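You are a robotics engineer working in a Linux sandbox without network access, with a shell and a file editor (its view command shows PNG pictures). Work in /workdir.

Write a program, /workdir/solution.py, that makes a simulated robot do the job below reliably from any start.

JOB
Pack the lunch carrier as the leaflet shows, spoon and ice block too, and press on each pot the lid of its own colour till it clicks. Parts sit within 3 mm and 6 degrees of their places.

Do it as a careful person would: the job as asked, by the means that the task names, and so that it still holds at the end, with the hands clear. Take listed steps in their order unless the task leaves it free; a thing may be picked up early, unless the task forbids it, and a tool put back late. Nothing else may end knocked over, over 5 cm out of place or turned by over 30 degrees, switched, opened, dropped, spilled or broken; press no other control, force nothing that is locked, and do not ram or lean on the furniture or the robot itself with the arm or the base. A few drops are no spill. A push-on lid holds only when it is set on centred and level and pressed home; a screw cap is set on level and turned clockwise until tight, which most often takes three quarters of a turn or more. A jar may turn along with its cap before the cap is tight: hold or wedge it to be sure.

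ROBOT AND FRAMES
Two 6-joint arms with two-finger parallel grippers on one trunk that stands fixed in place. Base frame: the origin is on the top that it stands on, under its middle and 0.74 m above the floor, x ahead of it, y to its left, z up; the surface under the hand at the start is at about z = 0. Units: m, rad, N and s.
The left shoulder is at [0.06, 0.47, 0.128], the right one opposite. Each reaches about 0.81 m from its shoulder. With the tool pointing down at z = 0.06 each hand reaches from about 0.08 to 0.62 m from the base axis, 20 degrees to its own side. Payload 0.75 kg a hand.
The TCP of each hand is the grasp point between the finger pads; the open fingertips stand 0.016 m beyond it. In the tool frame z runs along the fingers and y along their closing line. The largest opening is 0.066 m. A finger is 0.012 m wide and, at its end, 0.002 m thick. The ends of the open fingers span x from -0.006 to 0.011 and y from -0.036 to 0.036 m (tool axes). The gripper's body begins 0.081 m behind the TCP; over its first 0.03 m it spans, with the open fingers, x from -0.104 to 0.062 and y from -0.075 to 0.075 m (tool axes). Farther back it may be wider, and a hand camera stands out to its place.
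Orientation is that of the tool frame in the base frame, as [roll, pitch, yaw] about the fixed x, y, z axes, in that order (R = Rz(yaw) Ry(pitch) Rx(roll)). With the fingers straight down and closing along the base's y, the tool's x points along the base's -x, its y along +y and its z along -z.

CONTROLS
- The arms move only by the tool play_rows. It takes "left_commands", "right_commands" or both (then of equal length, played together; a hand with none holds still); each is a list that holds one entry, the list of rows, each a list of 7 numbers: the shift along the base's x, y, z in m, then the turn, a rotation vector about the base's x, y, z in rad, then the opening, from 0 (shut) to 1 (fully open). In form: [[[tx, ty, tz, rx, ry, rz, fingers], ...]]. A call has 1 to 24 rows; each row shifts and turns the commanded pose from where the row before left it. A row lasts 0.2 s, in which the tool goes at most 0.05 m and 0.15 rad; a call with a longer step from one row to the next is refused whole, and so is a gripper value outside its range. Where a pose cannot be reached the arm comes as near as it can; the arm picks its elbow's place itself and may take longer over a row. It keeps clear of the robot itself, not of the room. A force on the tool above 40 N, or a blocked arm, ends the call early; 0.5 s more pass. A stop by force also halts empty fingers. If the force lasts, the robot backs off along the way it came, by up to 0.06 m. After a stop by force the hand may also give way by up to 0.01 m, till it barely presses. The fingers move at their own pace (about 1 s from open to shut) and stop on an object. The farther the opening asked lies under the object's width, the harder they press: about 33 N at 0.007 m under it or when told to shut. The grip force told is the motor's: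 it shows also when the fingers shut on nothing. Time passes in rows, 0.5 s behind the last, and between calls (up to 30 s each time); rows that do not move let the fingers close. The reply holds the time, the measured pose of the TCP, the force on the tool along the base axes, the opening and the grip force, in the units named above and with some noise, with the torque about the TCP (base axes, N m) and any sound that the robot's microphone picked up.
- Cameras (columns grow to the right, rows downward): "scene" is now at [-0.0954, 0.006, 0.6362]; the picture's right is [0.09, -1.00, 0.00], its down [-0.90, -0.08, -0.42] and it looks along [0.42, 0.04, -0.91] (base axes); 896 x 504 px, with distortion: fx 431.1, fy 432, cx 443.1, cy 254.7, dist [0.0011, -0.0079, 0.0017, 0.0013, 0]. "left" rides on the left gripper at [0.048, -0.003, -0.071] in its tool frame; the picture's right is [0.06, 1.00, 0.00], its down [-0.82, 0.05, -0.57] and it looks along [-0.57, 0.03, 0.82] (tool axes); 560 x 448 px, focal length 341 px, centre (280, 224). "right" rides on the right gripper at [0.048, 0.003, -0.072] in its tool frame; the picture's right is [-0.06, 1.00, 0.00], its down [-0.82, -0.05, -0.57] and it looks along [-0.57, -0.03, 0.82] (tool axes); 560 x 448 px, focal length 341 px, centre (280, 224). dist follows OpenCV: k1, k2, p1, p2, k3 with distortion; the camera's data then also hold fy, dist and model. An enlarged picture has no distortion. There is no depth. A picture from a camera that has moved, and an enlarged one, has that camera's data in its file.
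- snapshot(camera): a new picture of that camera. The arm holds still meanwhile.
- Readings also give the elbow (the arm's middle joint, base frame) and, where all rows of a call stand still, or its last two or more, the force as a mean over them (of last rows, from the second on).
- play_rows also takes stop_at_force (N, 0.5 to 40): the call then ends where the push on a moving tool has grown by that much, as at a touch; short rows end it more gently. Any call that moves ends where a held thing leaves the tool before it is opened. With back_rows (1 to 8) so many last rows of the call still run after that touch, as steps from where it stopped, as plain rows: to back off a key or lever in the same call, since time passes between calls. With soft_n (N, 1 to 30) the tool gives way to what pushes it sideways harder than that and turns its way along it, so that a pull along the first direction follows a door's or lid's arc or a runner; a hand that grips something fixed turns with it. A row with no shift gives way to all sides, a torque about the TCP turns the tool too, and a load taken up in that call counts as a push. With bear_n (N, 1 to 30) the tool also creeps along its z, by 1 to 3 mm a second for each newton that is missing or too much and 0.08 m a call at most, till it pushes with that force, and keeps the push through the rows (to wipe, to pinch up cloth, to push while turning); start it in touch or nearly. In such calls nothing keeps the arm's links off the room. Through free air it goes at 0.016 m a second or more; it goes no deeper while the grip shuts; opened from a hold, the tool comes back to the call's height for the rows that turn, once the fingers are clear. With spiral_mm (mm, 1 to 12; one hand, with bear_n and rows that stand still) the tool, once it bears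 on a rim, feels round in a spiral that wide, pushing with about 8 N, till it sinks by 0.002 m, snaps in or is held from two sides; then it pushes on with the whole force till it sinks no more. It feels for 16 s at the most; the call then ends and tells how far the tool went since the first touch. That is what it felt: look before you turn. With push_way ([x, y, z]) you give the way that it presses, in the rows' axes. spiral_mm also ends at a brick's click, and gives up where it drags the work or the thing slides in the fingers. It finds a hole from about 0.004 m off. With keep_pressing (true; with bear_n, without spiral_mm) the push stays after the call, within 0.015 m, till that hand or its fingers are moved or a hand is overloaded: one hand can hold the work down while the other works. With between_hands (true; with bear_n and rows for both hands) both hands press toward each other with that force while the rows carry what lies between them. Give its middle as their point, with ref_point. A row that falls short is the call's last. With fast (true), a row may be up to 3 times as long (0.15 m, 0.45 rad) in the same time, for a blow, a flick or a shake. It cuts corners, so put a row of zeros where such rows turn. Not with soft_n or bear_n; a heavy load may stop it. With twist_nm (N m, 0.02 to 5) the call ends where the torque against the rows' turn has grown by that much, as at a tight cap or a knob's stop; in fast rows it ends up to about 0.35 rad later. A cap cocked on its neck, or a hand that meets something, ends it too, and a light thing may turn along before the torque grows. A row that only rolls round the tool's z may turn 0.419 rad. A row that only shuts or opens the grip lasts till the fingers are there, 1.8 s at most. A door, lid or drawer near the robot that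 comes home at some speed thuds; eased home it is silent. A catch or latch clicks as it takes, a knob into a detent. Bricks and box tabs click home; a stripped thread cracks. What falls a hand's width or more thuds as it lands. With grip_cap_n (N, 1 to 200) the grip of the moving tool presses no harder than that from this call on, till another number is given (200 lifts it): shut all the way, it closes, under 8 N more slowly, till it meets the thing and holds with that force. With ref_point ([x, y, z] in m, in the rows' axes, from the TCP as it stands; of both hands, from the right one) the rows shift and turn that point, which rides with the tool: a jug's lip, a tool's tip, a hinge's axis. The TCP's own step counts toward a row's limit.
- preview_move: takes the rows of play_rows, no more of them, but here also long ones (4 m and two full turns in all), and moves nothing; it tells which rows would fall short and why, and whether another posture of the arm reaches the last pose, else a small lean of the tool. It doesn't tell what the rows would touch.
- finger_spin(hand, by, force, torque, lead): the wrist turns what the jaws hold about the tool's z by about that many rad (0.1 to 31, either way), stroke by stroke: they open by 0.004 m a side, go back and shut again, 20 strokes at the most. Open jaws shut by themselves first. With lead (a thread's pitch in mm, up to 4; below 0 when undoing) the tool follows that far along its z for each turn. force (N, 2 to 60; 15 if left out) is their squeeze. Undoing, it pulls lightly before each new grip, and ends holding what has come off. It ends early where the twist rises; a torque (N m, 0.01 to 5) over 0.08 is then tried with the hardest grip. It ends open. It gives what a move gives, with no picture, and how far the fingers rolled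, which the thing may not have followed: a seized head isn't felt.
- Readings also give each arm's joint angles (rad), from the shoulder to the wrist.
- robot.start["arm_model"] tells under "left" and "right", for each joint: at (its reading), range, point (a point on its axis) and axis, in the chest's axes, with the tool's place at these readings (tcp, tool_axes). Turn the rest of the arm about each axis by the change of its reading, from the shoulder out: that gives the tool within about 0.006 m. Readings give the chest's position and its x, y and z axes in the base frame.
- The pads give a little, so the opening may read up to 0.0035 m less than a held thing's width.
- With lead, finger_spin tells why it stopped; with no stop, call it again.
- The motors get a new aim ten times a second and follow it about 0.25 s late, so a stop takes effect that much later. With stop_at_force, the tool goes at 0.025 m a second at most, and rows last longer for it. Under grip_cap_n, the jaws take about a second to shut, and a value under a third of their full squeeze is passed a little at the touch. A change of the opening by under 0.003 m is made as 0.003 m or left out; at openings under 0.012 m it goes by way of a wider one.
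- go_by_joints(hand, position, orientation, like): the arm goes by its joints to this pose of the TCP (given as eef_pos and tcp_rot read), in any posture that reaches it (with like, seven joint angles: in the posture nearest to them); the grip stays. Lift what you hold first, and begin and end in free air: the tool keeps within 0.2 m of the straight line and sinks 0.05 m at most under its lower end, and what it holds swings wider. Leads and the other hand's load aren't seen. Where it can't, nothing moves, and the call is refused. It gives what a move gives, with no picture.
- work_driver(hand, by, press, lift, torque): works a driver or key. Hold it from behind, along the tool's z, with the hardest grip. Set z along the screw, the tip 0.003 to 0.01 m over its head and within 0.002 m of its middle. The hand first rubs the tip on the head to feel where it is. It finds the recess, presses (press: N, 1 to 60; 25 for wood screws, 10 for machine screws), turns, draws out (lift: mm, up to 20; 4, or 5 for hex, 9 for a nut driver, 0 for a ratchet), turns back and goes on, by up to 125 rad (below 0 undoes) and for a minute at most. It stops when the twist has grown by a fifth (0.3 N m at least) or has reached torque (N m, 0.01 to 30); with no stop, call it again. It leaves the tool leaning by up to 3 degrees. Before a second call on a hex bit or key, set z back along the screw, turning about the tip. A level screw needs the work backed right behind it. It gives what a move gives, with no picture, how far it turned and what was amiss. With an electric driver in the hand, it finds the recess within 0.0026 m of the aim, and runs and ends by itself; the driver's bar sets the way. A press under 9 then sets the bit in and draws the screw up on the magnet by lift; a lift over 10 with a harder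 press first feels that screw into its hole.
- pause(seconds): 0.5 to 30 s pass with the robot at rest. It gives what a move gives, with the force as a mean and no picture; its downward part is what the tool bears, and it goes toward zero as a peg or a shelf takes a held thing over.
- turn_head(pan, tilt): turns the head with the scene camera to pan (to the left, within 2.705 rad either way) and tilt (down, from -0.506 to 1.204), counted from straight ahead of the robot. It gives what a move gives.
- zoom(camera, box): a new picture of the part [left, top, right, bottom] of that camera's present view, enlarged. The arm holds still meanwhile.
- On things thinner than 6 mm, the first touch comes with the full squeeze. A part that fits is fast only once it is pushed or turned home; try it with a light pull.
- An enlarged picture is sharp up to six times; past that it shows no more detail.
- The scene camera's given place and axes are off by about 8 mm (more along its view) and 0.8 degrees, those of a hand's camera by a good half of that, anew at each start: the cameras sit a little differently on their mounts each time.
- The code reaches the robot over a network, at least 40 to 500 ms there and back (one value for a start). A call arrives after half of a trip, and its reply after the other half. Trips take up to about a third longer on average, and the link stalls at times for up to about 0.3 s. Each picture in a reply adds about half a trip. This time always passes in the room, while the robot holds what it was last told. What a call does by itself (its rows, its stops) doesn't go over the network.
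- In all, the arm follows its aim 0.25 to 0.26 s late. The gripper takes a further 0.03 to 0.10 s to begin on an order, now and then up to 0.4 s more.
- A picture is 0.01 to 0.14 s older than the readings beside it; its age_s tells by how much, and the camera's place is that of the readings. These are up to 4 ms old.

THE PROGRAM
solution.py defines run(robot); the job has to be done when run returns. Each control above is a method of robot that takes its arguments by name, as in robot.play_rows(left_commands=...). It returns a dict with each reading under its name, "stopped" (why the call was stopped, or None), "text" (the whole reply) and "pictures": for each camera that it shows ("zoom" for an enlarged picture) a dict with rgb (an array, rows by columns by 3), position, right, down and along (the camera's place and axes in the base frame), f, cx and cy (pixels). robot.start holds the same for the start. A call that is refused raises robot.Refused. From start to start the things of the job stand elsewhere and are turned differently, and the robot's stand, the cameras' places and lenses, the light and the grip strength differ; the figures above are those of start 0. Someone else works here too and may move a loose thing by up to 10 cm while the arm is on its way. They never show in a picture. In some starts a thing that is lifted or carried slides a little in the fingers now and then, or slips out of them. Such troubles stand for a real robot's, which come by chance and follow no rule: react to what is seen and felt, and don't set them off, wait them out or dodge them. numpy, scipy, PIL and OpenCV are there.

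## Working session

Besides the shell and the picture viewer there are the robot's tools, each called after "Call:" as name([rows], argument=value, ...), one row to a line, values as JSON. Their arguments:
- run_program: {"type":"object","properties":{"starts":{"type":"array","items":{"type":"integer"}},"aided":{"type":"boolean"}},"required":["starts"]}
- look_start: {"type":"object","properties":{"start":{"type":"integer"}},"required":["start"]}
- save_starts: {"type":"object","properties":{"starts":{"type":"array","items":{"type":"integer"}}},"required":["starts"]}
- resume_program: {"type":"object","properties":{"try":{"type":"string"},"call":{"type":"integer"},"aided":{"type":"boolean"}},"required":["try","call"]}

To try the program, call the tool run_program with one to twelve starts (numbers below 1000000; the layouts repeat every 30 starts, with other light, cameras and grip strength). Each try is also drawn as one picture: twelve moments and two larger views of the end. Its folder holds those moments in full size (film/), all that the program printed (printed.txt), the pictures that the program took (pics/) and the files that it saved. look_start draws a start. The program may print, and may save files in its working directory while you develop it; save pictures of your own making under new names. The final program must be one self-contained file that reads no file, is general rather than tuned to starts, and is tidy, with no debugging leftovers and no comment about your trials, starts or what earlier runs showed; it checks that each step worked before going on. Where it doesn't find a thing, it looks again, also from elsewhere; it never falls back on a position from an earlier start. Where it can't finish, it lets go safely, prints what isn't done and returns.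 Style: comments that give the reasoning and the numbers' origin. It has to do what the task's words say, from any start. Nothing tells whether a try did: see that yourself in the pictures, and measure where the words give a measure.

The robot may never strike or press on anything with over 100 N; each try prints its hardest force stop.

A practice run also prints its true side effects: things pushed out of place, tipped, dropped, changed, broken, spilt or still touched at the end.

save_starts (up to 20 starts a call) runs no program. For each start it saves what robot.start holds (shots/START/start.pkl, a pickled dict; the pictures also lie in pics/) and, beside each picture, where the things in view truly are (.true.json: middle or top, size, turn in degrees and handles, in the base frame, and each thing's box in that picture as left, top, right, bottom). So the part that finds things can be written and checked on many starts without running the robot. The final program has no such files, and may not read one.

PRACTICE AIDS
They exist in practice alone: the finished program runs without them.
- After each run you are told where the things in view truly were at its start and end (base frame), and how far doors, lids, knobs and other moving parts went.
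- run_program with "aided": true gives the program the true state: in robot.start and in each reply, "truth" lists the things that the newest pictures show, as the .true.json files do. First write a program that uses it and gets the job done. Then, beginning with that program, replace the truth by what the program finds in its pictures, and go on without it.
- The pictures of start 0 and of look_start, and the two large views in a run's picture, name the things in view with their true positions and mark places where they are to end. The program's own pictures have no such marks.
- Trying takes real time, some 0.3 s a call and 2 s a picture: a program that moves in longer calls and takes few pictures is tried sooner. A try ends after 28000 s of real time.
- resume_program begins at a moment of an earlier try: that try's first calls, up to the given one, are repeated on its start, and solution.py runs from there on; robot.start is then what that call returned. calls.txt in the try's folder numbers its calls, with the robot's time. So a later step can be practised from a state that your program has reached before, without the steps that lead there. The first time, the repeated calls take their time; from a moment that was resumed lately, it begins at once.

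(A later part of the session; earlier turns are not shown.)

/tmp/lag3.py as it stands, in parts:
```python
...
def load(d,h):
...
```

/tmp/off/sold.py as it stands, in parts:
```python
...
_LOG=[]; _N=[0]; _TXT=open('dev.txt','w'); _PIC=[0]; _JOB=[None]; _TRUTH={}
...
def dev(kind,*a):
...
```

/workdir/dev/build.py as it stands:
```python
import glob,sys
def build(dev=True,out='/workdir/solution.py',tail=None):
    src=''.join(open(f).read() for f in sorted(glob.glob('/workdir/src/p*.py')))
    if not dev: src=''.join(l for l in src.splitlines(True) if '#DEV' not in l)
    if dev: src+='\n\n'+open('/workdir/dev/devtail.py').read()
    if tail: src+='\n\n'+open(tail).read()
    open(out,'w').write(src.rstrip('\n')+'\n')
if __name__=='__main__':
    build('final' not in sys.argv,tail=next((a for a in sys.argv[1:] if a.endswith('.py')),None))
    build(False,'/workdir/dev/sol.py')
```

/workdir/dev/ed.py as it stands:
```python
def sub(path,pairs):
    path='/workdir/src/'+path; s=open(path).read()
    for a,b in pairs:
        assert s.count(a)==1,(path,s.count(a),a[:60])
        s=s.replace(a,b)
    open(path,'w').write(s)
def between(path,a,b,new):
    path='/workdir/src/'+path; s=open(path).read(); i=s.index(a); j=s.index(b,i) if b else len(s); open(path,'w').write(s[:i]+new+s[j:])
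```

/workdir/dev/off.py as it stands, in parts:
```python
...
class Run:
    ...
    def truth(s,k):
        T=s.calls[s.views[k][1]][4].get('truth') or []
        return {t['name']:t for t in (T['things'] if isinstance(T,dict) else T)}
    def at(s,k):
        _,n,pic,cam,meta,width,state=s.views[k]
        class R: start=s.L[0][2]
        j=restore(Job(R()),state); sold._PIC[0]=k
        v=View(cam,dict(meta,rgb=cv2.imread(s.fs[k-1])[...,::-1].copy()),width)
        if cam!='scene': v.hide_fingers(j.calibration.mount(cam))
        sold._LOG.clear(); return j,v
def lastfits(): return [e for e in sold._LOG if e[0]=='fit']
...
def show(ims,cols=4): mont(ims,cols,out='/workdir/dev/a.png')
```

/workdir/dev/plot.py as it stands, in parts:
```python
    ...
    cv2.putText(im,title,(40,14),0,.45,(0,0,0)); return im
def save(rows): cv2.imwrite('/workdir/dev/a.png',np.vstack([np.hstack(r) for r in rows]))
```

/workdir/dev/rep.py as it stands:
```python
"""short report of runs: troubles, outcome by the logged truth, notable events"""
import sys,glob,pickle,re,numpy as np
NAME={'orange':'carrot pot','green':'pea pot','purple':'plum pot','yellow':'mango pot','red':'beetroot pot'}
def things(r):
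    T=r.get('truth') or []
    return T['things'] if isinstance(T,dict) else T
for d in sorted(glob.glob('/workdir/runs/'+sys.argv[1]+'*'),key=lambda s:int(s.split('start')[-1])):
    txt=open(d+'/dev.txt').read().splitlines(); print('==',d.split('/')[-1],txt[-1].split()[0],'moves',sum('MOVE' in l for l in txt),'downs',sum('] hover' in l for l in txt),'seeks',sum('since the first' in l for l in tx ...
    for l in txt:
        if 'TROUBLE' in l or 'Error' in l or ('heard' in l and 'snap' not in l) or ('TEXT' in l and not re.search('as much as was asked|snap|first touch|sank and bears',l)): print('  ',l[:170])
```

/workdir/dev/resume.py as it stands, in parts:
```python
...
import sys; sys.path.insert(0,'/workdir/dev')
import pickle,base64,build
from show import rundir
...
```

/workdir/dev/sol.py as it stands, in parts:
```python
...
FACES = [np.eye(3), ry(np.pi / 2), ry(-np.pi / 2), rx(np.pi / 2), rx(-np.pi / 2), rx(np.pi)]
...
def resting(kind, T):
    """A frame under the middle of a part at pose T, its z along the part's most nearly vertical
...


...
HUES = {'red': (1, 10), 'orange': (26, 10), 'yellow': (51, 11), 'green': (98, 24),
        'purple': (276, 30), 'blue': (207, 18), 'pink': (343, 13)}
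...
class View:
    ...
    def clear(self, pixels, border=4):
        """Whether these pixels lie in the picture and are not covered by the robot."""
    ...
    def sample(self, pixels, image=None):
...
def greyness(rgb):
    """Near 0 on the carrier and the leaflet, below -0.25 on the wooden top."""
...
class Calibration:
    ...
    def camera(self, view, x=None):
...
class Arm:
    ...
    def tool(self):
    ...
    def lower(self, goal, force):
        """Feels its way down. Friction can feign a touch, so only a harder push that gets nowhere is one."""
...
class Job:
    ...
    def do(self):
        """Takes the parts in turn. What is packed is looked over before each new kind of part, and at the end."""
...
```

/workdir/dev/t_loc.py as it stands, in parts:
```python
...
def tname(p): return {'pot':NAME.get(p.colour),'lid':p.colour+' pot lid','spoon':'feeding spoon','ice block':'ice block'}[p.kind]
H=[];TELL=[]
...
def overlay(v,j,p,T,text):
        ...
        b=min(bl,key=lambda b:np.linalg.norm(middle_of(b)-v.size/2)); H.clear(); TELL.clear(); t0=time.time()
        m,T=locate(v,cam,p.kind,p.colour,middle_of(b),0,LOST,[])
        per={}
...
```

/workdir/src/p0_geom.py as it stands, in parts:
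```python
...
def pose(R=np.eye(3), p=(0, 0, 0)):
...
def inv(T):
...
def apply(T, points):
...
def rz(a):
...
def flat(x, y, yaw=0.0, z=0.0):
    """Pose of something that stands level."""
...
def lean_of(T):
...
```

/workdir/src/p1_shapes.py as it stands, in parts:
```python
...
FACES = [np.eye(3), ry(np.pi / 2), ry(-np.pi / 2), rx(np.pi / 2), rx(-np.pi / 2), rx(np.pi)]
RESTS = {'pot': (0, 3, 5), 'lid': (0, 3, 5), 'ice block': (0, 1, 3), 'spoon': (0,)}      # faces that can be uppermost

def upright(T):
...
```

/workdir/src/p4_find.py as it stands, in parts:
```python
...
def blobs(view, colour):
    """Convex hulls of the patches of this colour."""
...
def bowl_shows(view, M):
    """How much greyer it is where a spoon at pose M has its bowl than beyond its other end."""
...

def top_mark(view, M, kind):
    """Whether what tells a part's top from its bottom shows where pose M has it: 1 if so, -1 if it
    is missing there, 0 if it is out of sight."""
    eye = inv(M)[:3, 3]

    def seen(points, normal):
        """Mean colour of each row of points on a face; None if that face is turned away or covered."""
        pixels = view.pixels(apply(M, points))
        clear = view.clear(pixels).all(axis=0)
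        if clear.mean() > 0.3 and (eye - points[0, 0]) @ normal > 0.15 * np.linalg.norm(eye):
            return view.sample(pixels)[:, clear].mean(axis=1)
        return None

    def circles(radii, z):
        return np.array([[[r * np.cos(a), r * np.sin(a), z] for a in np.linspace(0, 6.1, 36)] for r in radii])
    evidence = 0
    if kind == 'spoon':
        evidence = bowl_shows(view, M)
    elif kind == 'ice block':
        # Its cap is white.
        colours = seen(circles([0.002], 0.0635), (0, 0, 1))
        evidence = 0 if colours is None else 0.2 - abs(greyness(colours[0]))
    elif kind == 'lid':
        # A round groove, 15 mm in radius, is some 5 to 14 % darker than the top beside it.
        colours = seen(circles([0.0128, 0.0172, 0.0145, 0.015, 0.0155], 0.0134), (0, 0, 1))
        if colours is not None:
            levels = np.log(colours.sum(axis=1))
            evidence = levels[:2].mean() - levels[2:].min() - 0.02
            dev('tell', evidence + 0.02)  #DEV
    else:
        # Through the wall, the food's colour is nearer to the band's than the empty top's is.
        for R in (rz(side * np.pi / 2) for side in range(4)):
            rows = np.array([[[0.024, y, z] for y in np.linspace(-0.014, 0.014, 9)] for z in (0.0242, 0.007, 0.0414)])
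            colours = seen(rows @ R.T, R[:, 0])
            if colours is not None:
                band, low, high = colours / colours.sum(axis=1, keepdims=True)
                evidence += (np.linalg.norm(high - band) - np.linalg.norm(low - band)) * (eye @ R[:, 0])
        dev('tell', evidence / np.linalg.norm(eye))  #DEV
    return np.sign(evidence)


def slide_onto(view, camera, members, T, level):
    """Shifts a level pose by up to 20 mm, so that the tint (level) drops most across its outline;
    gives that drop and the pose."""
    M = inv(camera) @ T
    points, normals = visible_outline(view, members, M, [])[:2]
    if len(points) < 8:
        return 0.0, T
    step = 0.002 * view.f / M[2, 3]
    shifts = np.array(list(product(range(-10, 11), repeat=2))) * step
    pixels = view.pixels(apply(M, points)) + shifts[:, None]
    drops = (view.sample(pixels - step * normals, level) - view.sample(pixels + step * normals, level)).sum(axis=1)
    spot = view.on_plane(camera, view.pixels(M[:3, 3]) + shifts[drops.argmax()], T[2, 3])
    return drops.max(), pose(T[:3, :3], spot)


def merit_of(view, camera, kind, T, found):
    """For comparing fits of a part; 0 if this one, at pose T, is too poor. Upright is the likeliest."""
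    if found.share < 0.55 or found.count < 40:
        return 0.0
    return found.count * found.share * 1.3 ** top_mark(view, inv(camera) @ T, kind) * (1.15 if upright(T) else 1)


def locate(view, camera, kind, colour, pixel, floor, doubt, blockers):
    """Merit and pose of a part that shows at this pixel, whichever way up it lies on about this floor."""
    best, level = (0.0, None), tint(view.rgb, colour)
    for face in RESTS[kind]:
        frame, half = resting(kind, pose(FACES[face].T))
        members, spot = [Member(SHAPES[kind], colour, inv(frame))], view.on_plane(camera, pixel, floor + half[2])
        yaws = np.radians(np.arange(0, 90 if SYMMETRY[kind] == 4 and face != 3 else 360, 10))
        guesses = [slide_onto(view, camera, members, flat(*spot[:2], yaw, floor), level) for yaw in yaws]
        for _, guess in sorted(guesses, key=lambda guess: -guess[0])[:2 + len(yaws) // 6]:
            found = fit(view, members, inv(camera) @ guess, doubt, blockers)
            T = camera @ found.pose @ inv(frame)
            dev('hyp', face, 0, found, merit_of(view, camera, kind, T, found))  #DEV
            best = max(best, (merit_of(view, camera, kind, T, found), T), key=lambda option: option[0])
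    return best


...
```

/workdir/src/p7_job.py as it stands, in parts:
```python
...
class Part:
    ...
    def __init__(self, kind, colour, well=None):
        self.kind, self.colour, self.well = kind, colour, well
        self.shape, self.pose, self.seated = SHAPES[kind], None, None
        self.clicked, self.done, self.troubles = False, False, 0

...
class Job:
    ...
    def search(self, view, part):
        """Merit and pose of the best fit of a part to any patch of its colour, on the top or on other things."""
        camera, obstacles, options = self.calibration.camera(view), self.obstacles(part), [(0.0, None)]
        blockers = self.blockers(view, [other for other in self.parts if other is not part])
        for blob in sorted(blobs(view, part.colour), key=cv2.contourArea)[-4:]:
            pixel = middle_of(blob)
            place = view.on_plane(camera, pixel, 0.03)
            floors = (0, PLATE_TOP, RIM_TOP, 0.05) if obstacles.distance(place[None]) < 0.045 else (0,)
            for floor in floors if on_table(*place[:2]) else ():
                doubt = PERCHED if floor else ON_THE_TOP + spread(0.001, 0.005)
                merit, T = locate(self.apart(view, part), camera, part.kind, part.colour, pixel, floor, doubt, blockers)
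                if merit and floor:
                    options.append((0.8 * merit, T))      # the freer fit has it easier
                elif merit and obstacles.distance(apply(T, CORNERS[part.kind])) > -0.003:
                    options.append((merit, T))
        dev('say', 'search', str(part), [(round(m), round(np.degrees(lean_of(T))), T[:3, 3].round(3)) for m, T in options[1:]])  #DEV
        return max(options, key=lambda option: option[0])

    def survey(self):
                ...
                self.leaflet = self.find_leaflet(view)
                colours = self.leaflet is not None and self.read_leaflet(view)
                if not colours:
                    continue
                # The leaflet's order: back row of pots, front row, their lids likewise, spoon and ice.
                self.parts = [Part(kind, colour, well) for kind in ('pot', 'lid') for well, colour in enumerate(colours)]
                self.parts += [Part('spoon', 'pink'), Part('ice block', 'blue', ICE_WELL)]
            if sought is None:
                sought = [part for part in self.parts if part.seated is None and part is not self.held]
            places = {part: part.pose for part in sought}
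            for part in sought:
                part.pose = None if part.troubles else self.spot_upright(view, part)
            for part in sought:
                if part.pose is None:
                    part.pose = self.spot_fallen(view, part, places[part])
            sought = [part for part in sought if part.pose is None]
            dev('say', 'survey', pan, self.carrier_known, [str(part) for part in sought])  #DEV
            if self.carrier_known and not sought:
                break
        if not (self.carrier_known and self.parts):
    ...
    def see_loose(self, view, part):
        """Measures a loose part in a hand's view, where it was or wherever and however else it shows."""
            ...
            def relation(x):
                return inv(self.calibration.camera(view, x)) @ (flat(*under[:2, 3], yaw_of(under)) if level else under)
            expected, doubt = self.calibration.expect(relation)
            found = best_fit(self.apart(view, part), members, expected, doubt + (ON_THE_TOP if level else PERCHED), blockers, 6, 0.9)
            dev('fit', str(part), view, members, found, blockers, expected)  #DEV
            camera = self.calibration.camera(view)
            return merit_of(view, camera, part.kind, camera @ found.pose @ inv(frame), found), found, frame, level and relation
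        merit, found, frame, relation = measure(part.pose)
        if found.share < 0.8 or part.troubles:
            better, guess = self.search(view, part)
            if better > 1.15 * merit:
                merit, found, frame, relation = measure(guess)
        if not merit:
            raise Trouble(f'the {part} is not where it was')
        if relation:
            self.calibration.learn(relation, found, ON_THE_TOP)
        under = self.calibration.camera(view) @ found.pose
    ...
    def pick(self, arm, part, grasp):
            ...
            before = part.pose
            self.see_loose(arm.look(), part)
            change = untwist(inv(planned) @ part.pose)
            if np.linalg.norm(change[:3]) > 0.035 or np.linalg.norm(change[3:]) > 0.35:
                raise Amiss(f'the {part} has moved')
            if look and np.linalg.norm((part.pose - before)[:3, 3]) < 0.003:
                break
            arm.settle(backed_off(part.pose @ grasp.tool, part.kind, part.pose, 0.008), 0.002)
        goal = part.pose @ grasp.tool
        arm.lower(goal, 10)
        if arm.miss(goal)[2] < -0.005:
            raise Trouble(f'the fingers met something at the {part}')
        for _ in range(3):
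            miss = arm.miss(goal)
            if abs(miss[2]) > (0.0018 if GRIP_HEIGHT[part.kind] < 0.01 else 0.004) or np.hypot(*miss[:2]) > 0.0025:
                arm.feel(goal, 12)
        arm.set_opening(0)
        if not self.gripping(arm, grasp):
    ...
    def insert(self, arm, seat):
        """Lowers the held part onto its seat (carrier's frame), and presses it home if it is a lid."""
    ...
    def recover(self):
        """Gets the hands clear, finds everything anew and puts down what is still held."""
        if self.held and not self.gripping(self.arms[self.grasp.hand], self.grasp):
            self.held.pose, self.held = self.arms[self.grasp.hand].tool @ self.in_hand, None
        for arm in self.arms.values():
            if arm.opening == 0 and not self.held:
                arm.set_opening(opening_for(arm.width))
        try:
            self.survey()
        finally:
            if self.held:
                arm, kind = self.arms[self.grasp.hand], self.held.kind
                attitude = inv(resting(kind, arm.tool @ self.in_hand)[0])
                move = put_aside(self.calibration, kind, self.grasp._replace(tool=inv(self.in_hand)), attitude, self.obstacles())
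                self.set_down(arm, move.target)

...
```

```bash
cd /workdir; python - <<'E'
import sys; sys.path.insert(0,'/workdir/dev')
from ed import sub,between
sub('p7_job.py',[('''            self.held.pose, self.held = self.arms[self.grasp.hand].tool @ self.in_hand, None
''','''            self.held.pose, self.held = flat(*self.arms[self.grasp.hand].tool[:2, 3]), None
'''),('''                sought = [part for part in self.parts if part.seated is None and part is not self.held]
            places = {part: part.pose for part in sought}
''','''                sought = [part for part in self.parts if part.seated is None and part is not self.held]
                places = {part: part.pose for part in sought}
''')])
E
cat > dev/t_loose.py <<'E'
"""see_loose with the search forced, on all logged hand views of loose parts"""
from t_loc import *
import glob,collections
from multiprocessing import Pool
def one(d):
    r=Run(d.split('/')[-1]); out=[]
    for k,fs in r.fits.items():
        if r.views[k][3]=='scene': continue
        e=[e for e in fs if e[2].split()[0] in HUES]
        if not e: continue
        j,v=r.at(k); p=next(p for p in j.parts if e[0][2]==str(p)); p.troubles=1; H.clear(); TELL.clear(); before=p.pose; t0=time.time()
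        try: j.see_loose(v,p); ok=True
        except Trouble: ok=False
        t=r.truth(k).get(tname(p)); per={}
        for f,y,fo,me in H: per[f]=max(per.get(f,0),round(me))
        out.append((f'{r.name}:{k}',str(p),ok,round(np.degrees(lean_of(p.pose))),t and t['tilt'],round(float(e[-1][5]),2),per,TELL[0] if TELL else None,round(float(np.linalg.norm((p.pose-before)[:3,3])*1e3)),time.time()-t0))
    return out
if __name__=='__main__':
    ds=sorted(sum((glob.glob('/workdir/runs/'+a+'*') for a in sys.argv[1:]),[]))
    O=sum(Pool(os.cpu_count()).map(one,ds),[]); G=collections.defaultdict(list)
    for o in O:
        if o[7] is not None: G[o[1]].append(o[7])
        other=max([m for f,m in o[6].items() if f]+[0])
        if not o[2] or o[3]>5 or (o[4] or 0)>5 or other>0.8*o[6].get(0,0): print(o[:9])
    print(len(O),'time',np.mean([o[9] for o in O]),max(o[9] for o in O))
    for k,g in sorted(G.items()): print(k,len(g),np.round(np.percentile(g,[0,10,50,100]),3))
E
cd dev; nproc; OMP_NUM_THREADS=1 python t_loose.py 012 013 014 016 2>&1 | tail -60
```

```text
2
('012_start1:7', 'orange pot', True, 0, 0, 0.85, {0: 174, 3: 79, 5: 141}, np.float64(0.0), 0)
('012_start1:15', 'green pot', True, 0, 0, 0.7, {0: 280, 3: 84, 5: 231}, np.float64(0.0), 1)
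('012_start1:17', 'green pot', True, 0, 0, 0.98, {0: 171, 3: 106, 5: 207}, np.float64(-0.001338025903710758), 2)
('012_start1:23', 'purple pot', True, 0, 0, 0.7, {0: 113, 3: 31, 5: 107}, np.float64(-0.012321276098135967), 8)
('012_start2:13', 'green pot', True, 0, 0, 0.95, {0: 328, 3: 89, 5: 289}, np.float64(0.0), 1)
('012_start3:49', 'purple lid', True, 0, 0, 0.62, {0: 139, 3: 0, 5: 156}, np.float32(0.041864872), 1)
('012_start3:52', 'purple lid', True, 0, 0, 0.64, {0: 149, 3: 0, 5: 151}, np.float32(0.040062904), 1)
('012_start3:55', 'purple lid', True, 0, 0, 0.59, {0: 149, 3: 0, 5: 154}, np.float32(0.048017025), 1)
('012_start7:16', 'purple pot', True, 0, 0, 0.95, {0: 165, 3: 82, 5: 155}, np.float64(-0.01199724222689867), 1)
('012_start7:17', 'purple pot', True, 0, 0, 0.9, {0: 289, 3: 136, 5: 283}, np.float64(0.0), 1)
('012_start7:21', 'yellow pot', True, 90, 0, 0.0, {0: 0, 3: 47, 5: 0}, np.float64(0.0), 47)
('014_start10:19', 'green pot', True, 0, 0, 0.99, {0: 177, 3: 79, 5: 160}, np.float64(-0.004448137858748836), 1)
('014_start10:20', 'green pot', True, 0, 0, 0.99, {0: 305, 3: 128, 5: 268}, np.float64(0.0), 0)
('014_start10:28', 'purple pot', True, 0, 0, 0.99, {0: 158, 3: 77, 5: 198}, np.float64(-0.011785095907504593), 1)
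('014_start12:27', 'red pot', True, 0, 0, 0.97, {0: 173, 3: 68, 5: 177}, np.float64(-0.012021514372361318), 1)
('014_start13:42', 'green lid', True, 0, 0, 0.73, {0: 165, 3: 0, 5: 143}, np.float32(0.03992033), 2)
('014_start15:16', 'purple pot', True, 0, 0, 0.85, {0: 86, 3: 0, 5: 80}, np.float64(-0.007251396097936865), 1)
('014_start15:17', 'purple pot', True, 0, 0, 0.8, {0: 168, 3: 132, 5: 148}, np.float64(0.0), 1)
('014_start15:26', 'red pot', True, 0, 0, 0.89, {0: 144, 3: 60, 5: 161}, np.float64(-0.008231753088396788), 4)
('014_start9:73', 'blue ice block', True, 90, 90, 0.64, {0: 67, 1: 117, 3: 0}, None, 36)
('014_start9:74', 'blue ice block', True, 90, 90, 0.51, {0: 91, 1: 155, 3: 56}, None, 37)
('014_start9:76', 'blue ice block', True, 90, 90, 0.75, {0: 58, 1: 137, 3: 0}, None, 36)
('014_start9:77', 'blue ice block', True, 90, 90, 0.73, {0: 81, 1: 161, 3: 0}, None, 43)
('016_start11:11', 'green pot', True, 90, 90, 0.52, {0: 0, 3: 97, 5: 0}, np.float64(-0.015628320003272255), 74)
('016_start11:17', 'blue ice block', True, 90, 90, 0.09, {0: 0, 1: 0, 3: 113}, None, 2)
('016_start14:9', 'orange pot', True, 90, 90, 0.94, {0: 0, 3: 148, 5: 0}, np.float64(-0.02209730695643774), 75)
('016_start14:13', 'green pot', True, 90, 90, 0.97, {0: 71, 3: 202, 5: 51}, np.float64(-0.001248274484920866), 2)
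('016_start14:15', 'purple pot', True, 0, 0, 0.97, {0: 131, 3: 125, 5: 26}, np.float64(-0.021167962588016922), 1)
('016_start14:22', 'purple lid', True, 90, 90, 0.32, {0: 0, 3: 111, 5: 0}, np.float32(0.017577648), 13)
('016_start14:26', 'blue ice block', True, 90, 90, 0.11, {0: 0, 1: 0, 3: 121}, None, 1)
('016_start8:9', 'orange pot', True, 90, 90, 0.62, {0: 0, 3: 125, 5: 0}, np.float64(-0.020753962086738173), 1)
('016_start8:13', 'green pot', True, 90, 90, 0.95, {0: 0, 3: 146, 5: 0}, np.float64(-0.014577094533074278), 70)
('016_start8:22', 'purple lid', True, 90, 90, 0.32, {0: 0, 3: 106, 5: 0}, np.float32(0.0113453865), 12)
('016_start8:26', 'blue ice block', True, 90, 90, 0.37, {0: 64, 1: 107, 3: 0}, None, 2)
466 time 0.9487929825107427 8.141396522521973
green lid 37 [0.04  0.104 0.161 0.338]
green pot 46 [-0.023 -0.007  0.     0.015]
orange lid 37 [0.077 0.103 0.151 0.281]
orange pot 36 [-0.028 -0.016 -0.     0.024]
purple lid 38 [0.011 0.046 0.13  0.224]
purple pot 45 [-0.047 -0.029  0.     0.008]
red lid 28 [0.086 0.094 0.128 0.272]
red pot 31 [-0.019 -0.01   0.     0.019]
yellow lid 41 [0.065 0.082 0.144 0.242]
yellow pot 32 [-0.043 -0.027 -0.001  0.008]
```

```bash
cd /workdir; cat > /tmp/ed4.py <<'E'
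import sys; sys.path.insert(0,'/workdir/dev')
from ed import sub,between
sub('p1_shapes.py',[("RESTS = {'pot': (0, 3, 5),","RESTS = {'pot': (0, 3),")])
between('p4_find.py','def top_mark(','def slide_onto','''def top_mark(view, M, kind):
    """Whether what tells a part's top from its bottom shows where pose M has it: 1 if so, -1 if it
    is missing there, 0 if it is out of sight."""
    eye = inv(M)[:3, 3]

    def colours_on(rows, normal):
        """Mean colour of each row of points on a face; None if that face is turned away or covered."""
        pixels = view.pixels(apply(M, rows))
        clear = view.clear(pixels).all(axis=0)
        if clear.mean() > 0.3 and (eye - rows[0][0]) @ normal > 0.15 * np.linalg.norm(eye):
            return view.sample(pixels)[:, clear].mean(axis=1)
        return None

    def circles(radii, centre):
        return [[r * rz(a)[0] + centre for a in np.linspace(0, 6.1, 36)] for r in radii]
    evidence = []
    if kind == 'spoon':
        evidence.append(bowl_shows(view, M))
    elif kind == 'ice block':
        # Its cap is white.
        colours = colours_on(circles([0.002], (0, 0, 0.0635)), (0, 0, 1))
        evidence += [] if colours is None else [0.2 - abs(greyness(colours[0]))]
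    elif kind == 'lid':
        # A round groove of 15 mm radius is 5 to 20 % darker than the top on both sides of it.
        for x, y in product((-0.001, 0, 0.001), repeat=2):
            colours = colours_on(circles([0.0128, 0.0172, 0.015], (x, y, 0.0134)), (0, 0, 1))
            evidence += [] if colours is None else [np.log(colours[:2].sum(axis=1).min() / colours[2].sum()) - 0.02]
        dev('tell', max(evidence, default=0) + 0.02)  #DEV
    elif eye[2] < 0.044 + 0.25 * np.linalg.norm(eye):
        # Seen from the side or below, the food is nearer to the band's colour than the empty top is.
        for R in (rz(side * np.pi / 2) for side in range(4)):
            wall = np.array([[[0.024, y, z] for y in np.linspace(-0.014, 0.014, 9)] for z in (0.0242, 0.007, 0.0414)])
            colours = colours_on(wall @ R.T, R[:, 0])
            if colours is not None:
                band, low, high = colours / colours.sum(axis=1, keepdims=True)
                evidence.append(np.linalg.norm(high - band) - np.linalg.norm(low - band) - 0.02)
        dev('tell', max(evidence, default=0) + 0.02)  #DEV
    return np.sign(max(evidence, default=0))


''')
sub('p4_find.py',[('found.share < 0.55 or found.count < 40:','found.share < 0.55 or found.count < (50 if upright(T) else 65):'),
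('def locate(view, camera, kind, colour, pixel, floor, doubt, blockers):','def locate(view, camera, kind, colour, rests, pixel, floor, doubt, blockers):'),
('whichever way up it lies on about this floor','in any of these rests on about this floor'),
('for face in RESTS[kind]:','for face in rests:')])
sub('p7_job.py',[('self.clicked, self.done, self.troubles = False, False, 0','self.handled = self.clicked = self.done = False\n        self.troubles = 0'),
('part.pose = None if part.troubles else','part.pose = None if part.handled else'),
('found.share < 0.8 or part.troubles:','found.share < 0.8 or part.handled:'),
('''        for blob in sorted(blobs(view, part.colour), key''','''        # Only the ice block is so slim that it could be upset without having been in the fingers.
        rests = RESTS[part.kind] if part.handled or part.kind == 'ice block' else (0,)
        for blob in sorted(blobs(view, part.colour), key'''),
('part.kind, part.colour, pixel, floor','part.kind, part.colour, rests, pixel, floor'),
('''        goal = part.pose @ grasp.tool
        arm.lower(goal, 10)''','''        goal, part.handled = part.pose @ grasp.tool, True
        arm.lower(goal, 10)''')])
E
python /tmp/ed4.py; cd dev; sed -i 's/p.troubles=1/p.handled=True/' t_loose.py; sed -i 's/locate(v,cam,p.kind,p.colour,/locate(v,cam,p.kind,p.colour,RESTS[p.kind],/' t_loc.py; python t_loc.py | grep -v "spoon\|ice"; OMP_NUM_THREADS=1 python t_loose.py 012 013 014 016 2>&1 | tail -60; grep -n "\] *" ../runs/016_start8/calls.txt | tail -1; tail -1 ../runs/016_start*/calls.txt
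```

```text
016_start8 28 orange pot 90 90 {3: (196, 151, 1.0)} 0.3 [-0.07 -0.03  0.07]
016_start8 29 green pot 90 90 {3: (175, 227, 1.0)} 0.3 [-0.01 -0.    0.02]
016_start8 30 orange lid 0 0 {0: (302, 203, 1.0), 5: (203, 204, 1.0)} 0.3 [0.02 0.05]
016_start8 31 green lid 0 0 {0: (256, 198, 0.86), 5: (169, 197, 0.86)} 0.3 [0.02 0.11]
016_start8 32 purple lid 90 90 {3: (191, 205, 0.93)} 0.3 [-0.03 -0.01  0.02]
016_start14 28 orange pot 90 90 {3: (220, 222, 0.99)} 0.3 [-0.01]
016_start14 29 green pot 90 90 {3: (191, 147, 1.0)} 0.3 [-0.02  0.06]
016_start14 30 orange lid 0 0 {0: (289, 193, 1.0), 5: (193, 193, 1.0)} 0.3 [0.02 0.05]
016_start14 31 green lid 0 0 {0: (354, 238, 1.0), 5: (233, 236, 0.99)} 0.3 [0.02 0.1 ]
016_start14 32 purple lid 90 90 {3: (191, 205, 0.93)} 0.3 [-0.03 -0.02  0.02]
016_start11 19 green pot 90 90 {3: (243, 188, 0.99)} 0.3 [-0.01  0.02  0.04  0.11]
016_start11 20 orange lid 0 0 {0: (287, 192, 1.0), 5: (193, 193, 1.0)} 0.3 [0.02 0.05]
016_start11 21 green lid 0 0 {0: (296, 203, 0.98), 5: (198, 203, 0.98)} 0.3 [0.02 0.09 0.1 ]
016_start11 22 purple lid 0 0 {0: (274, 186, 0.98), 5: (168, 178, 0.94)} 0.3 [0.02 0.04]
('012_start3:49', 'purple lid', True, 0, 0, 0.62, {0: 139, 3: 0, 5: 156}, np.float32(0.07627837), 1)
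('012_start3:52', 'purple lid', True, 0, 0, 0.64, {0: 149, 3: 0, 5: 151}, np.float32(0.05326463), 1)
('012_start3:55', 'purple lid', True, 0, 0, 0.59, {0: 149, 3: 0, 5: 154}, np.float32(0.086015955), 1)
('012_start7:21', 'yellow pot', False, 0, 0, 0.0, {0: 0, 3: 0}, None, 0)
('014_start13:42', 'green lid', True, 0, 0, 0.73, {0: 165, 3: 0, 5: 143}, np.float32(0.035494067), 2)
('014_start9:73', 'blue ice block', True, 90, 90, 0.64, {0: 67, 1: 117, 3: 0}, None, 36)
('014_start9:74', 'blue ice block', True, 90, 90, 0.51, {0: 91, 1: 155, 3: 56}, None, 37)
('014_start9:76', 'blue ice block', True, 90, 90, 0.75, {0: 58, 1: 137, 3: 0}, None, 36)
('014_start9:77', 'blue ice block', True, 90, 90, 0.73, {0: 81, 1: 161, 3: 0}, None, 43)
('016_start11:11', 'green pot', True, 90, 90, 0.52, {0: 0, 3: 108}, np.float32(0.034879923), 1)
('016_start11:17', 'blue ice block', True, 90, 90, 0.09, {0: 0, 1: 0, 3: 113}, None, 2)
('016_start14:9', 'orange pot', True, 90, 90, 0.94, {0: 0, 3: 154}, np.float32(0.2660181), 1)
('016_start14:13', 'green pot', True, 90, 90, 0.97, {0: 71, 3: 163}, np.float32(0.0077668503), 1)
('016_start14:15', 'purple pot', True, 0, 0, 0.97, {0: 131, 3: 125}, np.float32(-0.024914987), 1)
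('016_start14:22', 'purple lid', True, 90, 90, 0.32, {0: 0, 3: 146, 5: 0}, np.float32(0.03268111), 1)
('016_start14:26', 'blue ice block', True, 90, 90, 0.11, {0: 0, 1: 0, 3: 121}, None, 1)
('016_start8:9', 'orange pot', True, 90, 90, 0.62, {0: 0, 3: 162}, np.float32(0.056254774), 1)
('016_start8:13', 'green pot', True, 90, 90, 0.95, {0: 0, 3: 146}, np.float32(0.20068647), 2)
('016_start8:22', 'purple lid', True, 90, 90, 0.32, {0: 0, 3: 106, 5: 0}, np.float32(0.013512575), 12)
('016_start8:26', 'blue ice block', True, 90, 90, 0.37, {0: 64, 1: 107, 3: 0}, None, 2)
466 time 0.6893905902625154 4.939602851867676
green lid 37 [0.035 0.074 0.157 0.322]
green pot 17 [-0.192 -0.172  0.02   0.201]
orange lid 37 [0.062 0.089 0.133 0.276]
orange pot 12 [-0.134  0.02   0.124  0.266]
purple lid 38 [0.014 0.06  0.105 0.226]
purple pot 9 [-0.261 -0.239 -0.025  0.157]
red lid 28 [0.06  0.077 0.116 0.252]
red pot 14 [0.02  0.02  0.1   0.241]
yellow lid 41 [0.04  0.064 0.114 0.209]
yellow pot 7 [0.02 0.02 0.02 0.18]tail: option used in invalid context -- 1
```

```bash
cd /workdir/dev; cat > t_one.py <<'E'
from t_loc import *
ims=[]
for a in sys.argv[1:]:
    name,k=a.split(':'); k=int(k); r=Run(name.replace('_','_start')); j,v=r.at(k); e=[e for e in r.fits[k] if e[2].split()[0] in HUES]
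    p=next(p for p in j.parts if e[0][2]==str(p)); p.handled=True; H.clear(); sold._LOG.clear()
    try: j.see_loose(v,p)
    except Trouble as t: print(t)
    print(a,[(e[5].round(2),e[6]) for e in lastfits()]); ims.append(overlay(v,j,p,p.pose,'kept'))
    for face in RESTS[p.kind]:
        h=[h for h in H if h[0]==face]
        if not h: continue
        h=max(h,key=lambda h:h[3]); fr=resting(p.kind,pose(FACES[face].T))[0]
        ims.append(overlay(v,j,p,j.calibration.camera(v)@h[2].pose@inv(fr),f'{face} m{h[3]:.0f} n{h[2].count} {h[2].share:.2f}'))
    while len(ims)%4: ims.append(ims[-1]*0)
show(ims,4)
E
python t_one.py 016_14:15 016_8:22 012_3:49 012_3:55
```

```text
016_14:15 [(np.float64(0.97), 159)]
016_8:22 [(np.float64(1.0), 106), (np.float64(1.0), 106)]
012_3:49 [(np.float64(0.65), 142)]
012_3:55 [(np.float64(0.68), 148)]
```

View /workdir/dev/a.png

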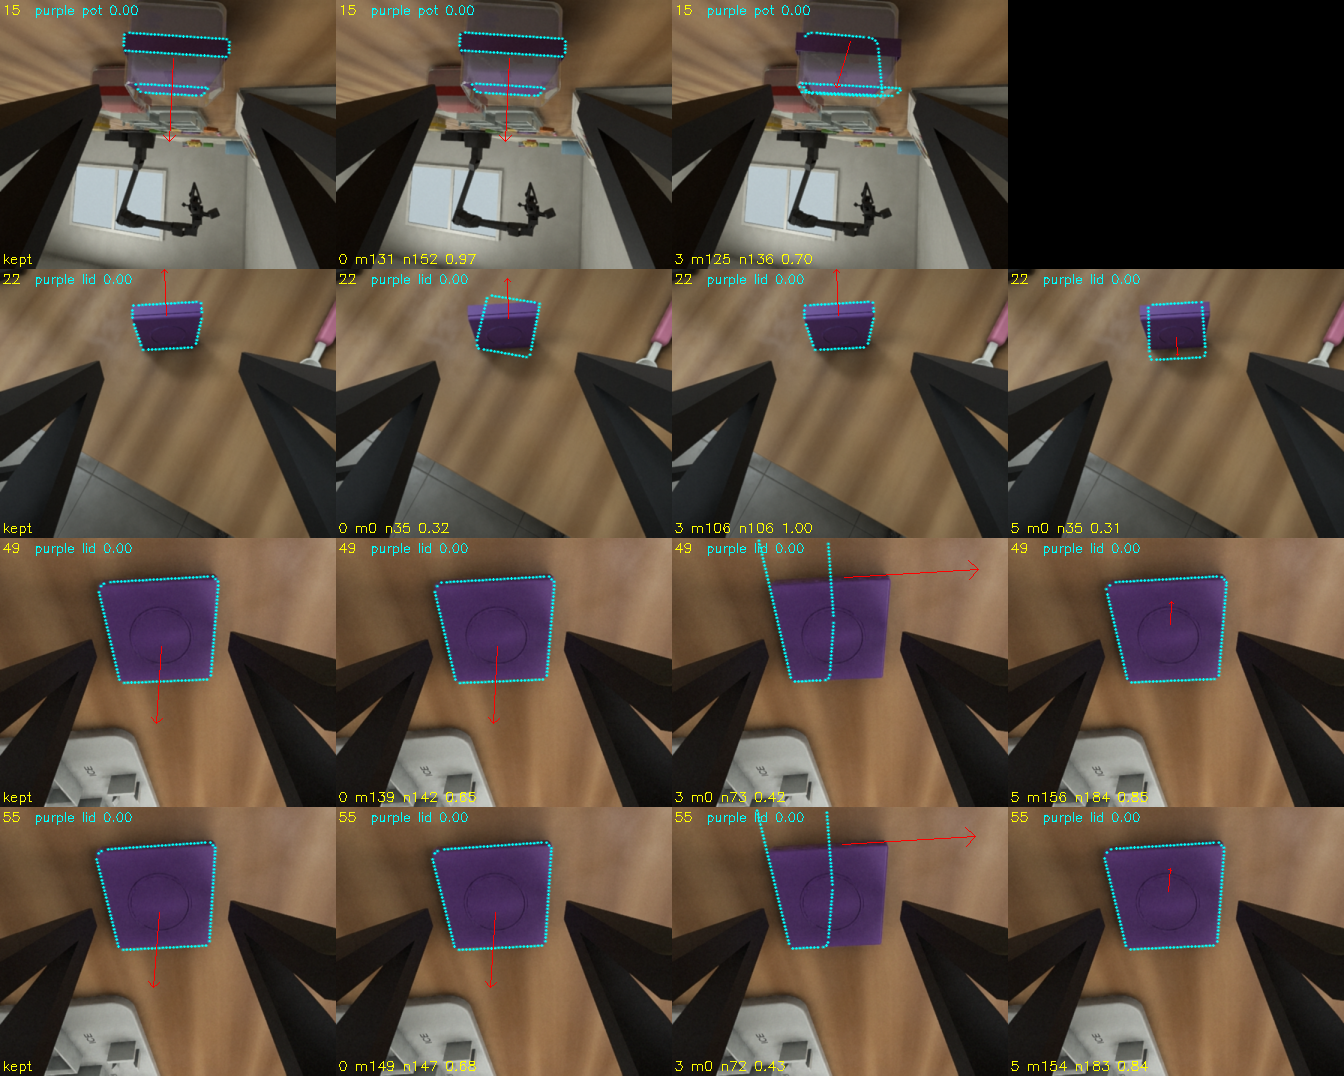

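```bash
cd /workdir; cat > /tmp/ed5.py <<'E'
import sys; sys.path.insert(0,'/workdir/dev')
from ed import sub,between
sub('p4_find.py',[('''def top_mark(view, M, kind):
    """Whether what tells a part's top from its bottom shows where pose M has it: 1 if so, -1 if it
    is missing there, 0 if it is out of sight."""
''','''def top_mark(view, camera, kind, T):
    """Whether what tells a part's top from its bottom shows where pose T has it: 1 if so, -1 if it
    is missing there, 0 if it is out of sight."""
    M = inv(camera) @ T
'''),
('''        # A round groove of 15 mm radius is 5 to 20 % darker than the top on both sides of it.
''','''        # A round groove of 15 mm radius is 5 to 20 % darker than the top on both sides of it. On a
        # lid that stands on edge it can be lost in the shade.
        evidence += [] if upright(T) else [0]
'''),
('elif eye[2] < 0.044 + 0.25 * np.linalg.norm(eye):','elif not upright(T) and eye[2] < 0.044 + 0.1 * np.linalg.norm(eye):'),
('1.3 ** top_mark(view, inv(camera) @ T, kind)','1.5 ** top_mark(view, camera, kind, T)')])
E
python /tmp/ed5.py; cd dev; python t_loc.py | grep "pot\|purple"; for s in 8 14 11; do tail -n1 ../runs/016_start$s/calls.txt | cut -c1-80; done
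cat > /tmp/exp_h.py <<'E'
def experiment(job):
    for k in (0,1,2,5,6,7,10,11): job.parts[k].handled=True
    job.do()
E
python - <<'E'
import pickle
for s in (8,14,11):
    L=pickle.load(open(f'/workdir/runs/016_start{s}/log.pkl','rb')); print([(e[1],e[2]) for e in L if e[0]=='mark'])
E
```

```text
016_start8 28 orange pot 90 90 {3: (226, 151, 1.0)} 0.2 [-0.07 -0.03  0.07]
016_start8 29 green pot 90 90 {3: (227, 227, 1.0)} 0.2 [-0.01 -0.  ]
016_start8 32 purple lid 90 90 {3: (191, 205, 0.93)} 0.3 [0.02]
016_start14 28 orange pot 90 90 {3: (220, 222, 0.99)} 0.2 [-0.01]
016_start14 29 green pot 90 90 {3: (220, 147, 1.0)} 0.2 [-0.02  0.06]
016_start14 32 purple lid 90 90 {3: (191, 205, 0.93)} 0.3 [0.02]
016_start11 19 green pot 90 90 {3: (187, 188, 0.99)} 0.2 [-0.01  0.11]
016_start11 22 purple lid 0 0 {0: (316, 186, 0.98), 5: (168, 178, 0.94)} 0.2 [0.02 0.04]
119 256.0 s zoom
116 233.0 s zoom
79 168.4 s zoom
[(119, 'end')]
[(116, 'end')]
[(79, 'end')]
```

```bash
cd /workdir; python dev/resume.py 016_start8 119 /tmp/exp_h.py
```

```text
(no output)
```

Call:
resume_program(try="016_start8", call=119, aided=true)

```text
start 8: the program ran to its end; ended at 1144 s after 471 calls; force stops 1, the hardest at 54 N; side effects: none; picture: runs/017_start8/film.png
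truly, at the start (base frame, m): lunch carrier middle [0.327, 0.023, 0.014], turned -89.0 degrees; carrot pot middle [0.275, 0.34, 0.022], turned 61.0 degrees; pea pot middle [0.045, 0.288, 0.022], turned 3.0 degrees; plum pot middle [0.151, -0.073, 0.022], turned 86.0 degrees; mango pot middle [0.352, 0.242, 0.022], turned 121.0 degrees; beetroot pot middle [0.449, 0.255, 0.022], turned -2.0 degrees; ice block middle [0.598, 0.32, 0.032], turned 51.0 degrees; feeding spoon middle [0.5, -0.425, 0.006], turned 86.0 degrees; orange pot lid middle [0.372, -0.282, 0.007], turned -107.0 degrees; green pot lid middle [0.234, -0.236, 0.007], turned 79.0 degrees; purple pot lid middle [0.346, -0.386, 0.007], turned -125.0 degrees; yellow pot lid middle [0.211, -0.399, 0.007], turned 44.0 degrees; red pot lid middle [0.346, -0.159, 0.007], turned 8.0 degrees; leaflet middle [0.586, -0.061, 0.133], turned -82.0 degrees
truly, at the end (base frame, m): lunch carrier middle [0.328, 0.024, 0.014], turned -89.0 degrees; carrot pot middle [0.389, 0.104, 0.032], turned 1.0 degrees; pea pot middle [0.39, 0.025, 0.032], turned -90.0 degrees; plum pot middle [0.389, -0.057, 0.032], turned 0.0 degrees; mango pot middle [0.309, 0.104, 0.032], turned 90.0 degrees; beetroot pot middle [0.31, 0.024, 0.032], turned -89.0 degrees; ice block middle [0.31, -0.056, 0.042], turned -90.0 degrees; feeding spoon middle [0.246, 0.029, 0.024], turned -89.0 degrees; orange pot lid middle [0.389, 0.104, 0.052], turned -179.0 degrees; green pot lid middle [0.39, 0.025, 0.052], turned 90.0 degrees; purple pot lid middle [0.389, -0.057, 0.052], turned -90.0 degrees; yellow pot lid middle [0.309, 0.104, 0.052], turned -90.0 degrees; red pot lid middle [0.31, 0.024, 0.052], turned -89.0 degrees
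the orange lid has moved
The carrier is packed.
real 658 cpu 52 pics 116
```

```bash
cd /workdir; python dev/rep.py 017; grep -n "search\|MOVE\|audit\|TROUBLE\|survey" runs/017_start8/dev.txt | sed 's/array//g' | cut -c1-170
```

```text
== 017_start8 [471] moves 19 downs 14 seeks 0 snaps 5
   [197] TROUBLE the orange lid has moved
2:[3] search orange pot [(226, 90, ([0.488, 0.373, 0.025]))]
3:[4] search green pot [(226, 90, ([0.527, 0.531, 0.025])), (226, 90, ([0.527, 0.531, 0.025])), (226, 90, ([0.527, 0.531, 0.025]))]
4:[5] search purple pot []
5:[6] search purple pot []
6:[7] search purple pot [(234, 90, ([ 0.098, -0.273,  0.025])), (236, 90, ([ 0.097, -0.273,  0.025]))]
7:[8] search orange lid [(347, 0, ([ 0.374, -0.281, -0.   ]))]
8:[9] search green lid [(294, 0, ([ 0.235, -0.236,  0.   ]))]
9:[10] search purple lid [(199, 90, ([ 0.358, -0.503,  0.028]))]
10:[11] search pink spoon [(304, 0, ([ 0.505, -0.398, -0.001]))]
11:[12] search blue ice block [(229, 90, ([0.148, 0.077, 0.025]))]
12:[12] survey 0 True []
13:[12] MOVE orange pot left 0.3 -52 [0.48 0.42 0.  ]
16:[15] search orange pot [(134, 90, ([0.491, 0.372, 0.025])), (134, 90, ([0.491, 0.372, 0.025]))]
20:[18] search orange pot [(177, 90, ([0.491, 0.372, 0.025])), (177, 90, ([0.491, 0.372, 0.025]))]
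37:[28] search orange pot [(148, 0, ([0.479, 0.419, 0.001]))]
38:[28] MOVE orange pot left 0.3 0 [0.386 0.103 0.011]
42:[32] search orange pot [(206, 1, ([0.478, 0.419, 0.   ])), (200, 0, ([ 0.478,  0.419, -0.   ]))]
47:[36] search orange pot [(319, 0, ([ 0.48 ,  0.419, -0.001])), (320, 0, ([ 0.48 ,  0.419, -0.001]))]
77:[50] MOVE green pot left 0.3 -52 [0.51 0.48 0.  ]
80:[54] search green pot [(130, 90, ([0.53 , 0.531, 0.025])), (130, 90, ([0.53 , 0.531, 0.025]))]
84:[57] search green pot [(176, 90, ([0.53 , 0.531, 0.025])), (176, 90, ([0.529, 0.531, 0.025]))]
100:[68] search green pot [(150, 0, ([0.509, 0.48 , 0.   ]))]
101:[68] MOVE green pot left 0.48 -8 [0.388 0.022 0.011]
105:[72] search green pot [(206, 0, ([ 0.51 ,  0.479, -0.   ])), (202, 0, ([ 0.51 ,  0.479, -0.   ]))]
109:[75] search green pot [(313, 0, ([ 0.51 ,  0.479, -0.   ])), (313, 0, ([ 0.51 ,  0.479, -0.   ]))]
136:[88] MOVE purple pot right 0.25 -52 [ 0.12 -0.09  0.  ]
140:[92] search purple pot [(127, 90, ([ 0.097, -0.275,  0.025])), (127, 90, ([ 0.097, -0.275,  0.025]))]
144:[95] search purple pot [(176, 90, ([ 0.097, -0.275,  0.025])), (177, 90, ([ 0.097, -0.275,  0.025]))]
159:[105] search purple pot [(118, 0, ([ 0.12 , -0.09 ,  0.001]))]
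160:[105] MOVE purple pot right 0.29 0 [ 0.389 -0.058  0.011]
164:[109] search purple pot [(224, 0, ([ 0.121, -0.091, -0.001])), (224, 0, ([ 0.121, -0.091, -0.001])), (224, 0, ([ 0.121, -0.091, -0.001]))]
169:[113] search purple pot [(309, 0, ([ 0.12, -0.09, -0.  ])), (276, 0, ([ 0.12 , -0.09 , -0.001])), (308, 0, ([ 0.121, -0.09 , -0.   ]))]
198:[126] MOVE yellow pot left 0.29 0 [0.307 0.101 0.011]
234:[146] MOVE red pot left 0.29 0 [0.308 0.021 0.011]
277:[171] audit orange pot [  0.2  -0.2  -0.5   0.1 -14.9 -10.8]
279:[171] audit green pot [ 0.3  0.1 -0.6  5.   1.2 -1.2]
281:[171] audit purple pot [-0.3  0.  -0.   0.6  8.4  2.4]
283:[171] audit yellow pot [  1.   -0.6  -1.3  -8.6 -19.6  -9.3]
285:[171] audit red pot [-0.2  0.6 -0.7 -4.1 -3.   3.7]
286:[171] MOVE orange lid right 0.03 0 [ 0.12 -0.06  0.  ]
290:[174] search orange lid [(292, 0, ([ 0.373, -0.284,  0.001]))]
294:[177] search orange lid [(393, 0, ([ 0.373, -0.283,  0.   ]))]
309:[187] search orange lid [(297, 0, ([ 0.12 , -0.059, -0.   ]))]
310:[187] MOVE orange lid left 0.19 0 [0.387 0.103 0.045]
316:[194] search orange lid [(286, 0, ([ 0.119, -0.059,  0.   ]))]
321:[197] search orange lid [(124, 0, ([ 0.056, -0.091,  0.   ])), (124, 0, ([ 0.056, -0.091,  0.   ])), (94, 8, ([ 0.058, -0.086,  0.007])), (52, 89, ([ 0.07 , -0.053,  
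323:[197] TROUBLE the orange lid has moved
324:[197] MOVE orange lid left 0.7 8 [0.387 0.103 0.045]
329:[201] search orange lid [(307, 0, ([ 0.056, -0.091,  0.001]))]
333:[204] search orange lid [(393, 0, ([ 0.056, -0.092,  0.   ]))]
393:[227] MOVE green lid right 0.8 -15 [0.388 0.023 0.045]
398:[231] search green lid [(273, 0, ([ 0.235, -0.238,  0.   ]))]
402:[234] search green lid [(376, 0, ([ 0.235, -0.238, -0.   ]))]
485:[269] MOVE purple lid right 0.36 -45 [ 0.42 -0.27  0.  ]
488:[272] search purple lid [(158, 90, ([ 0.358, -0.504,  0.029]))]
492:[275] search purple lid [(220, 90, ([ 0.358, -0.504,  0.028]))]
509:[286] search purple lid [(197, 0, ([ 0.42 , -0.269,  0.001])), (193, 0, ([ 0.42 , -0.269,  0.001]))]
510:[286] MOVE purple lid right 0.21 0 [ 0.389 -0.057  0.045]
515:[291] search purple lid [(288, 0, ([ 0.42 , -0.27 ,  0.001]))]
519:[294] search purple lid [(397, 0, ([ 0.42 , -0.269,  0.   ]))]
567:[314] MOVE yellow lid right 1.45 22 [0.307 0.101 0.045]
672:[361] MOVE red lid right 0.31 0 [0.308 0.022 0.045]
735:[397] audit orange lid [ 0.6  0.2  0.6  8.7 -8.6 -5.2]
737:[397] audit green lid [-0.9  0.2  0.7  8.3  4.   2.2]
739:[397] audit purple lid [ 0.9 -0.7  0.1  4.7  5.5  2. ]
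741:[397] audit yellow lid [ -0.4   0.5   0.6   9.9  -1.5 -14.9]
743:[397] audit red lid [-0.1  0.4  0.9  7.3  0.8  1.6]
744:[397] MOVE pink spoon right 0.51 0 [0.245 0.002 0.018]
748:[400] search pink spoon [(163, 0, ([ 0.504, -0.399, -0.   ]))]
752:[403] search pink spoon [(199, 0, ([ 0.504, -0.398,  0.001]))]
791:[426] audit orange lid [ 0.5  0.1  0.6  4.  -5.4 -3.7]
793:[426] audit green lid [-1.   0.3  0.7  1.6  0.6 -1.4]
795:[426] audit purple lid [ 0.9 -0.6 -0.1  1.8  6.3  0.9]
797:[426] audit yellow lid [ -0.5   0.5   0.6   6.4   0.1 -15. ]
799:[426] audit red lid [-0.2  0.3  0.9  6.8 -3.4  2.4]
801:[426] audit pink spoon [ 0.2  1.2 -1.1 28.3 -3.8  1.4]
802:[426] MOVE blue ice block left 0.33 -52 [0.42 0.27 0.  ]
805:[430] search blue ice block [(151, 90, ([0.148, 0.078, 0.025]))]
809:[433] search blue ice block [(104, 90, ([0.103, 0.104, 0.025]))]
826:[445] search blue ice block [(161, 0, ([ 0.421,  0.271, -0.   ]))]
827:[445] MOVE blue ice block left 0.62 -15 [ 0.31  -0.058  0.01 ]
831:[448] search blue ice block [(204, 0, ([0.419, 0.27 , 0.   ]))]
835:[451] search blue ice block [(271, 0, ([0.42, 0.27, 0.  ]))]
872:[471] audit orange lid [ 0.4  0.1  0.6  5.3 -7.  -4.1]
874:[471] audit green lid [-1.1  0.4  0.6  2.1  0.9 -1. ]
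876:[471] audit purple lid [ 0.7 -0.7  0.2  3.1  8.5  3.4]
878:[471] audit yellow lid [ -0.5   0.5   0.5   5.8   0.4 -13.8]
880:[471] audit red lid [-0.2  0.5  0.7  6.8 -0.3  3.9]
882:[471] audit pink spoon [ 0.3  1.2 -1.3 35.5 -2.3  0.5]
884:[471] audit blue ice block [ 0.1  0.1  0.2 -4.8 -3.3 -9.1]
```

```bash
cd /workdir; python dev/build.py; rm -rf /tmp/src_018; cp -r src /tmp/src_018
```

```text
(no output)
```

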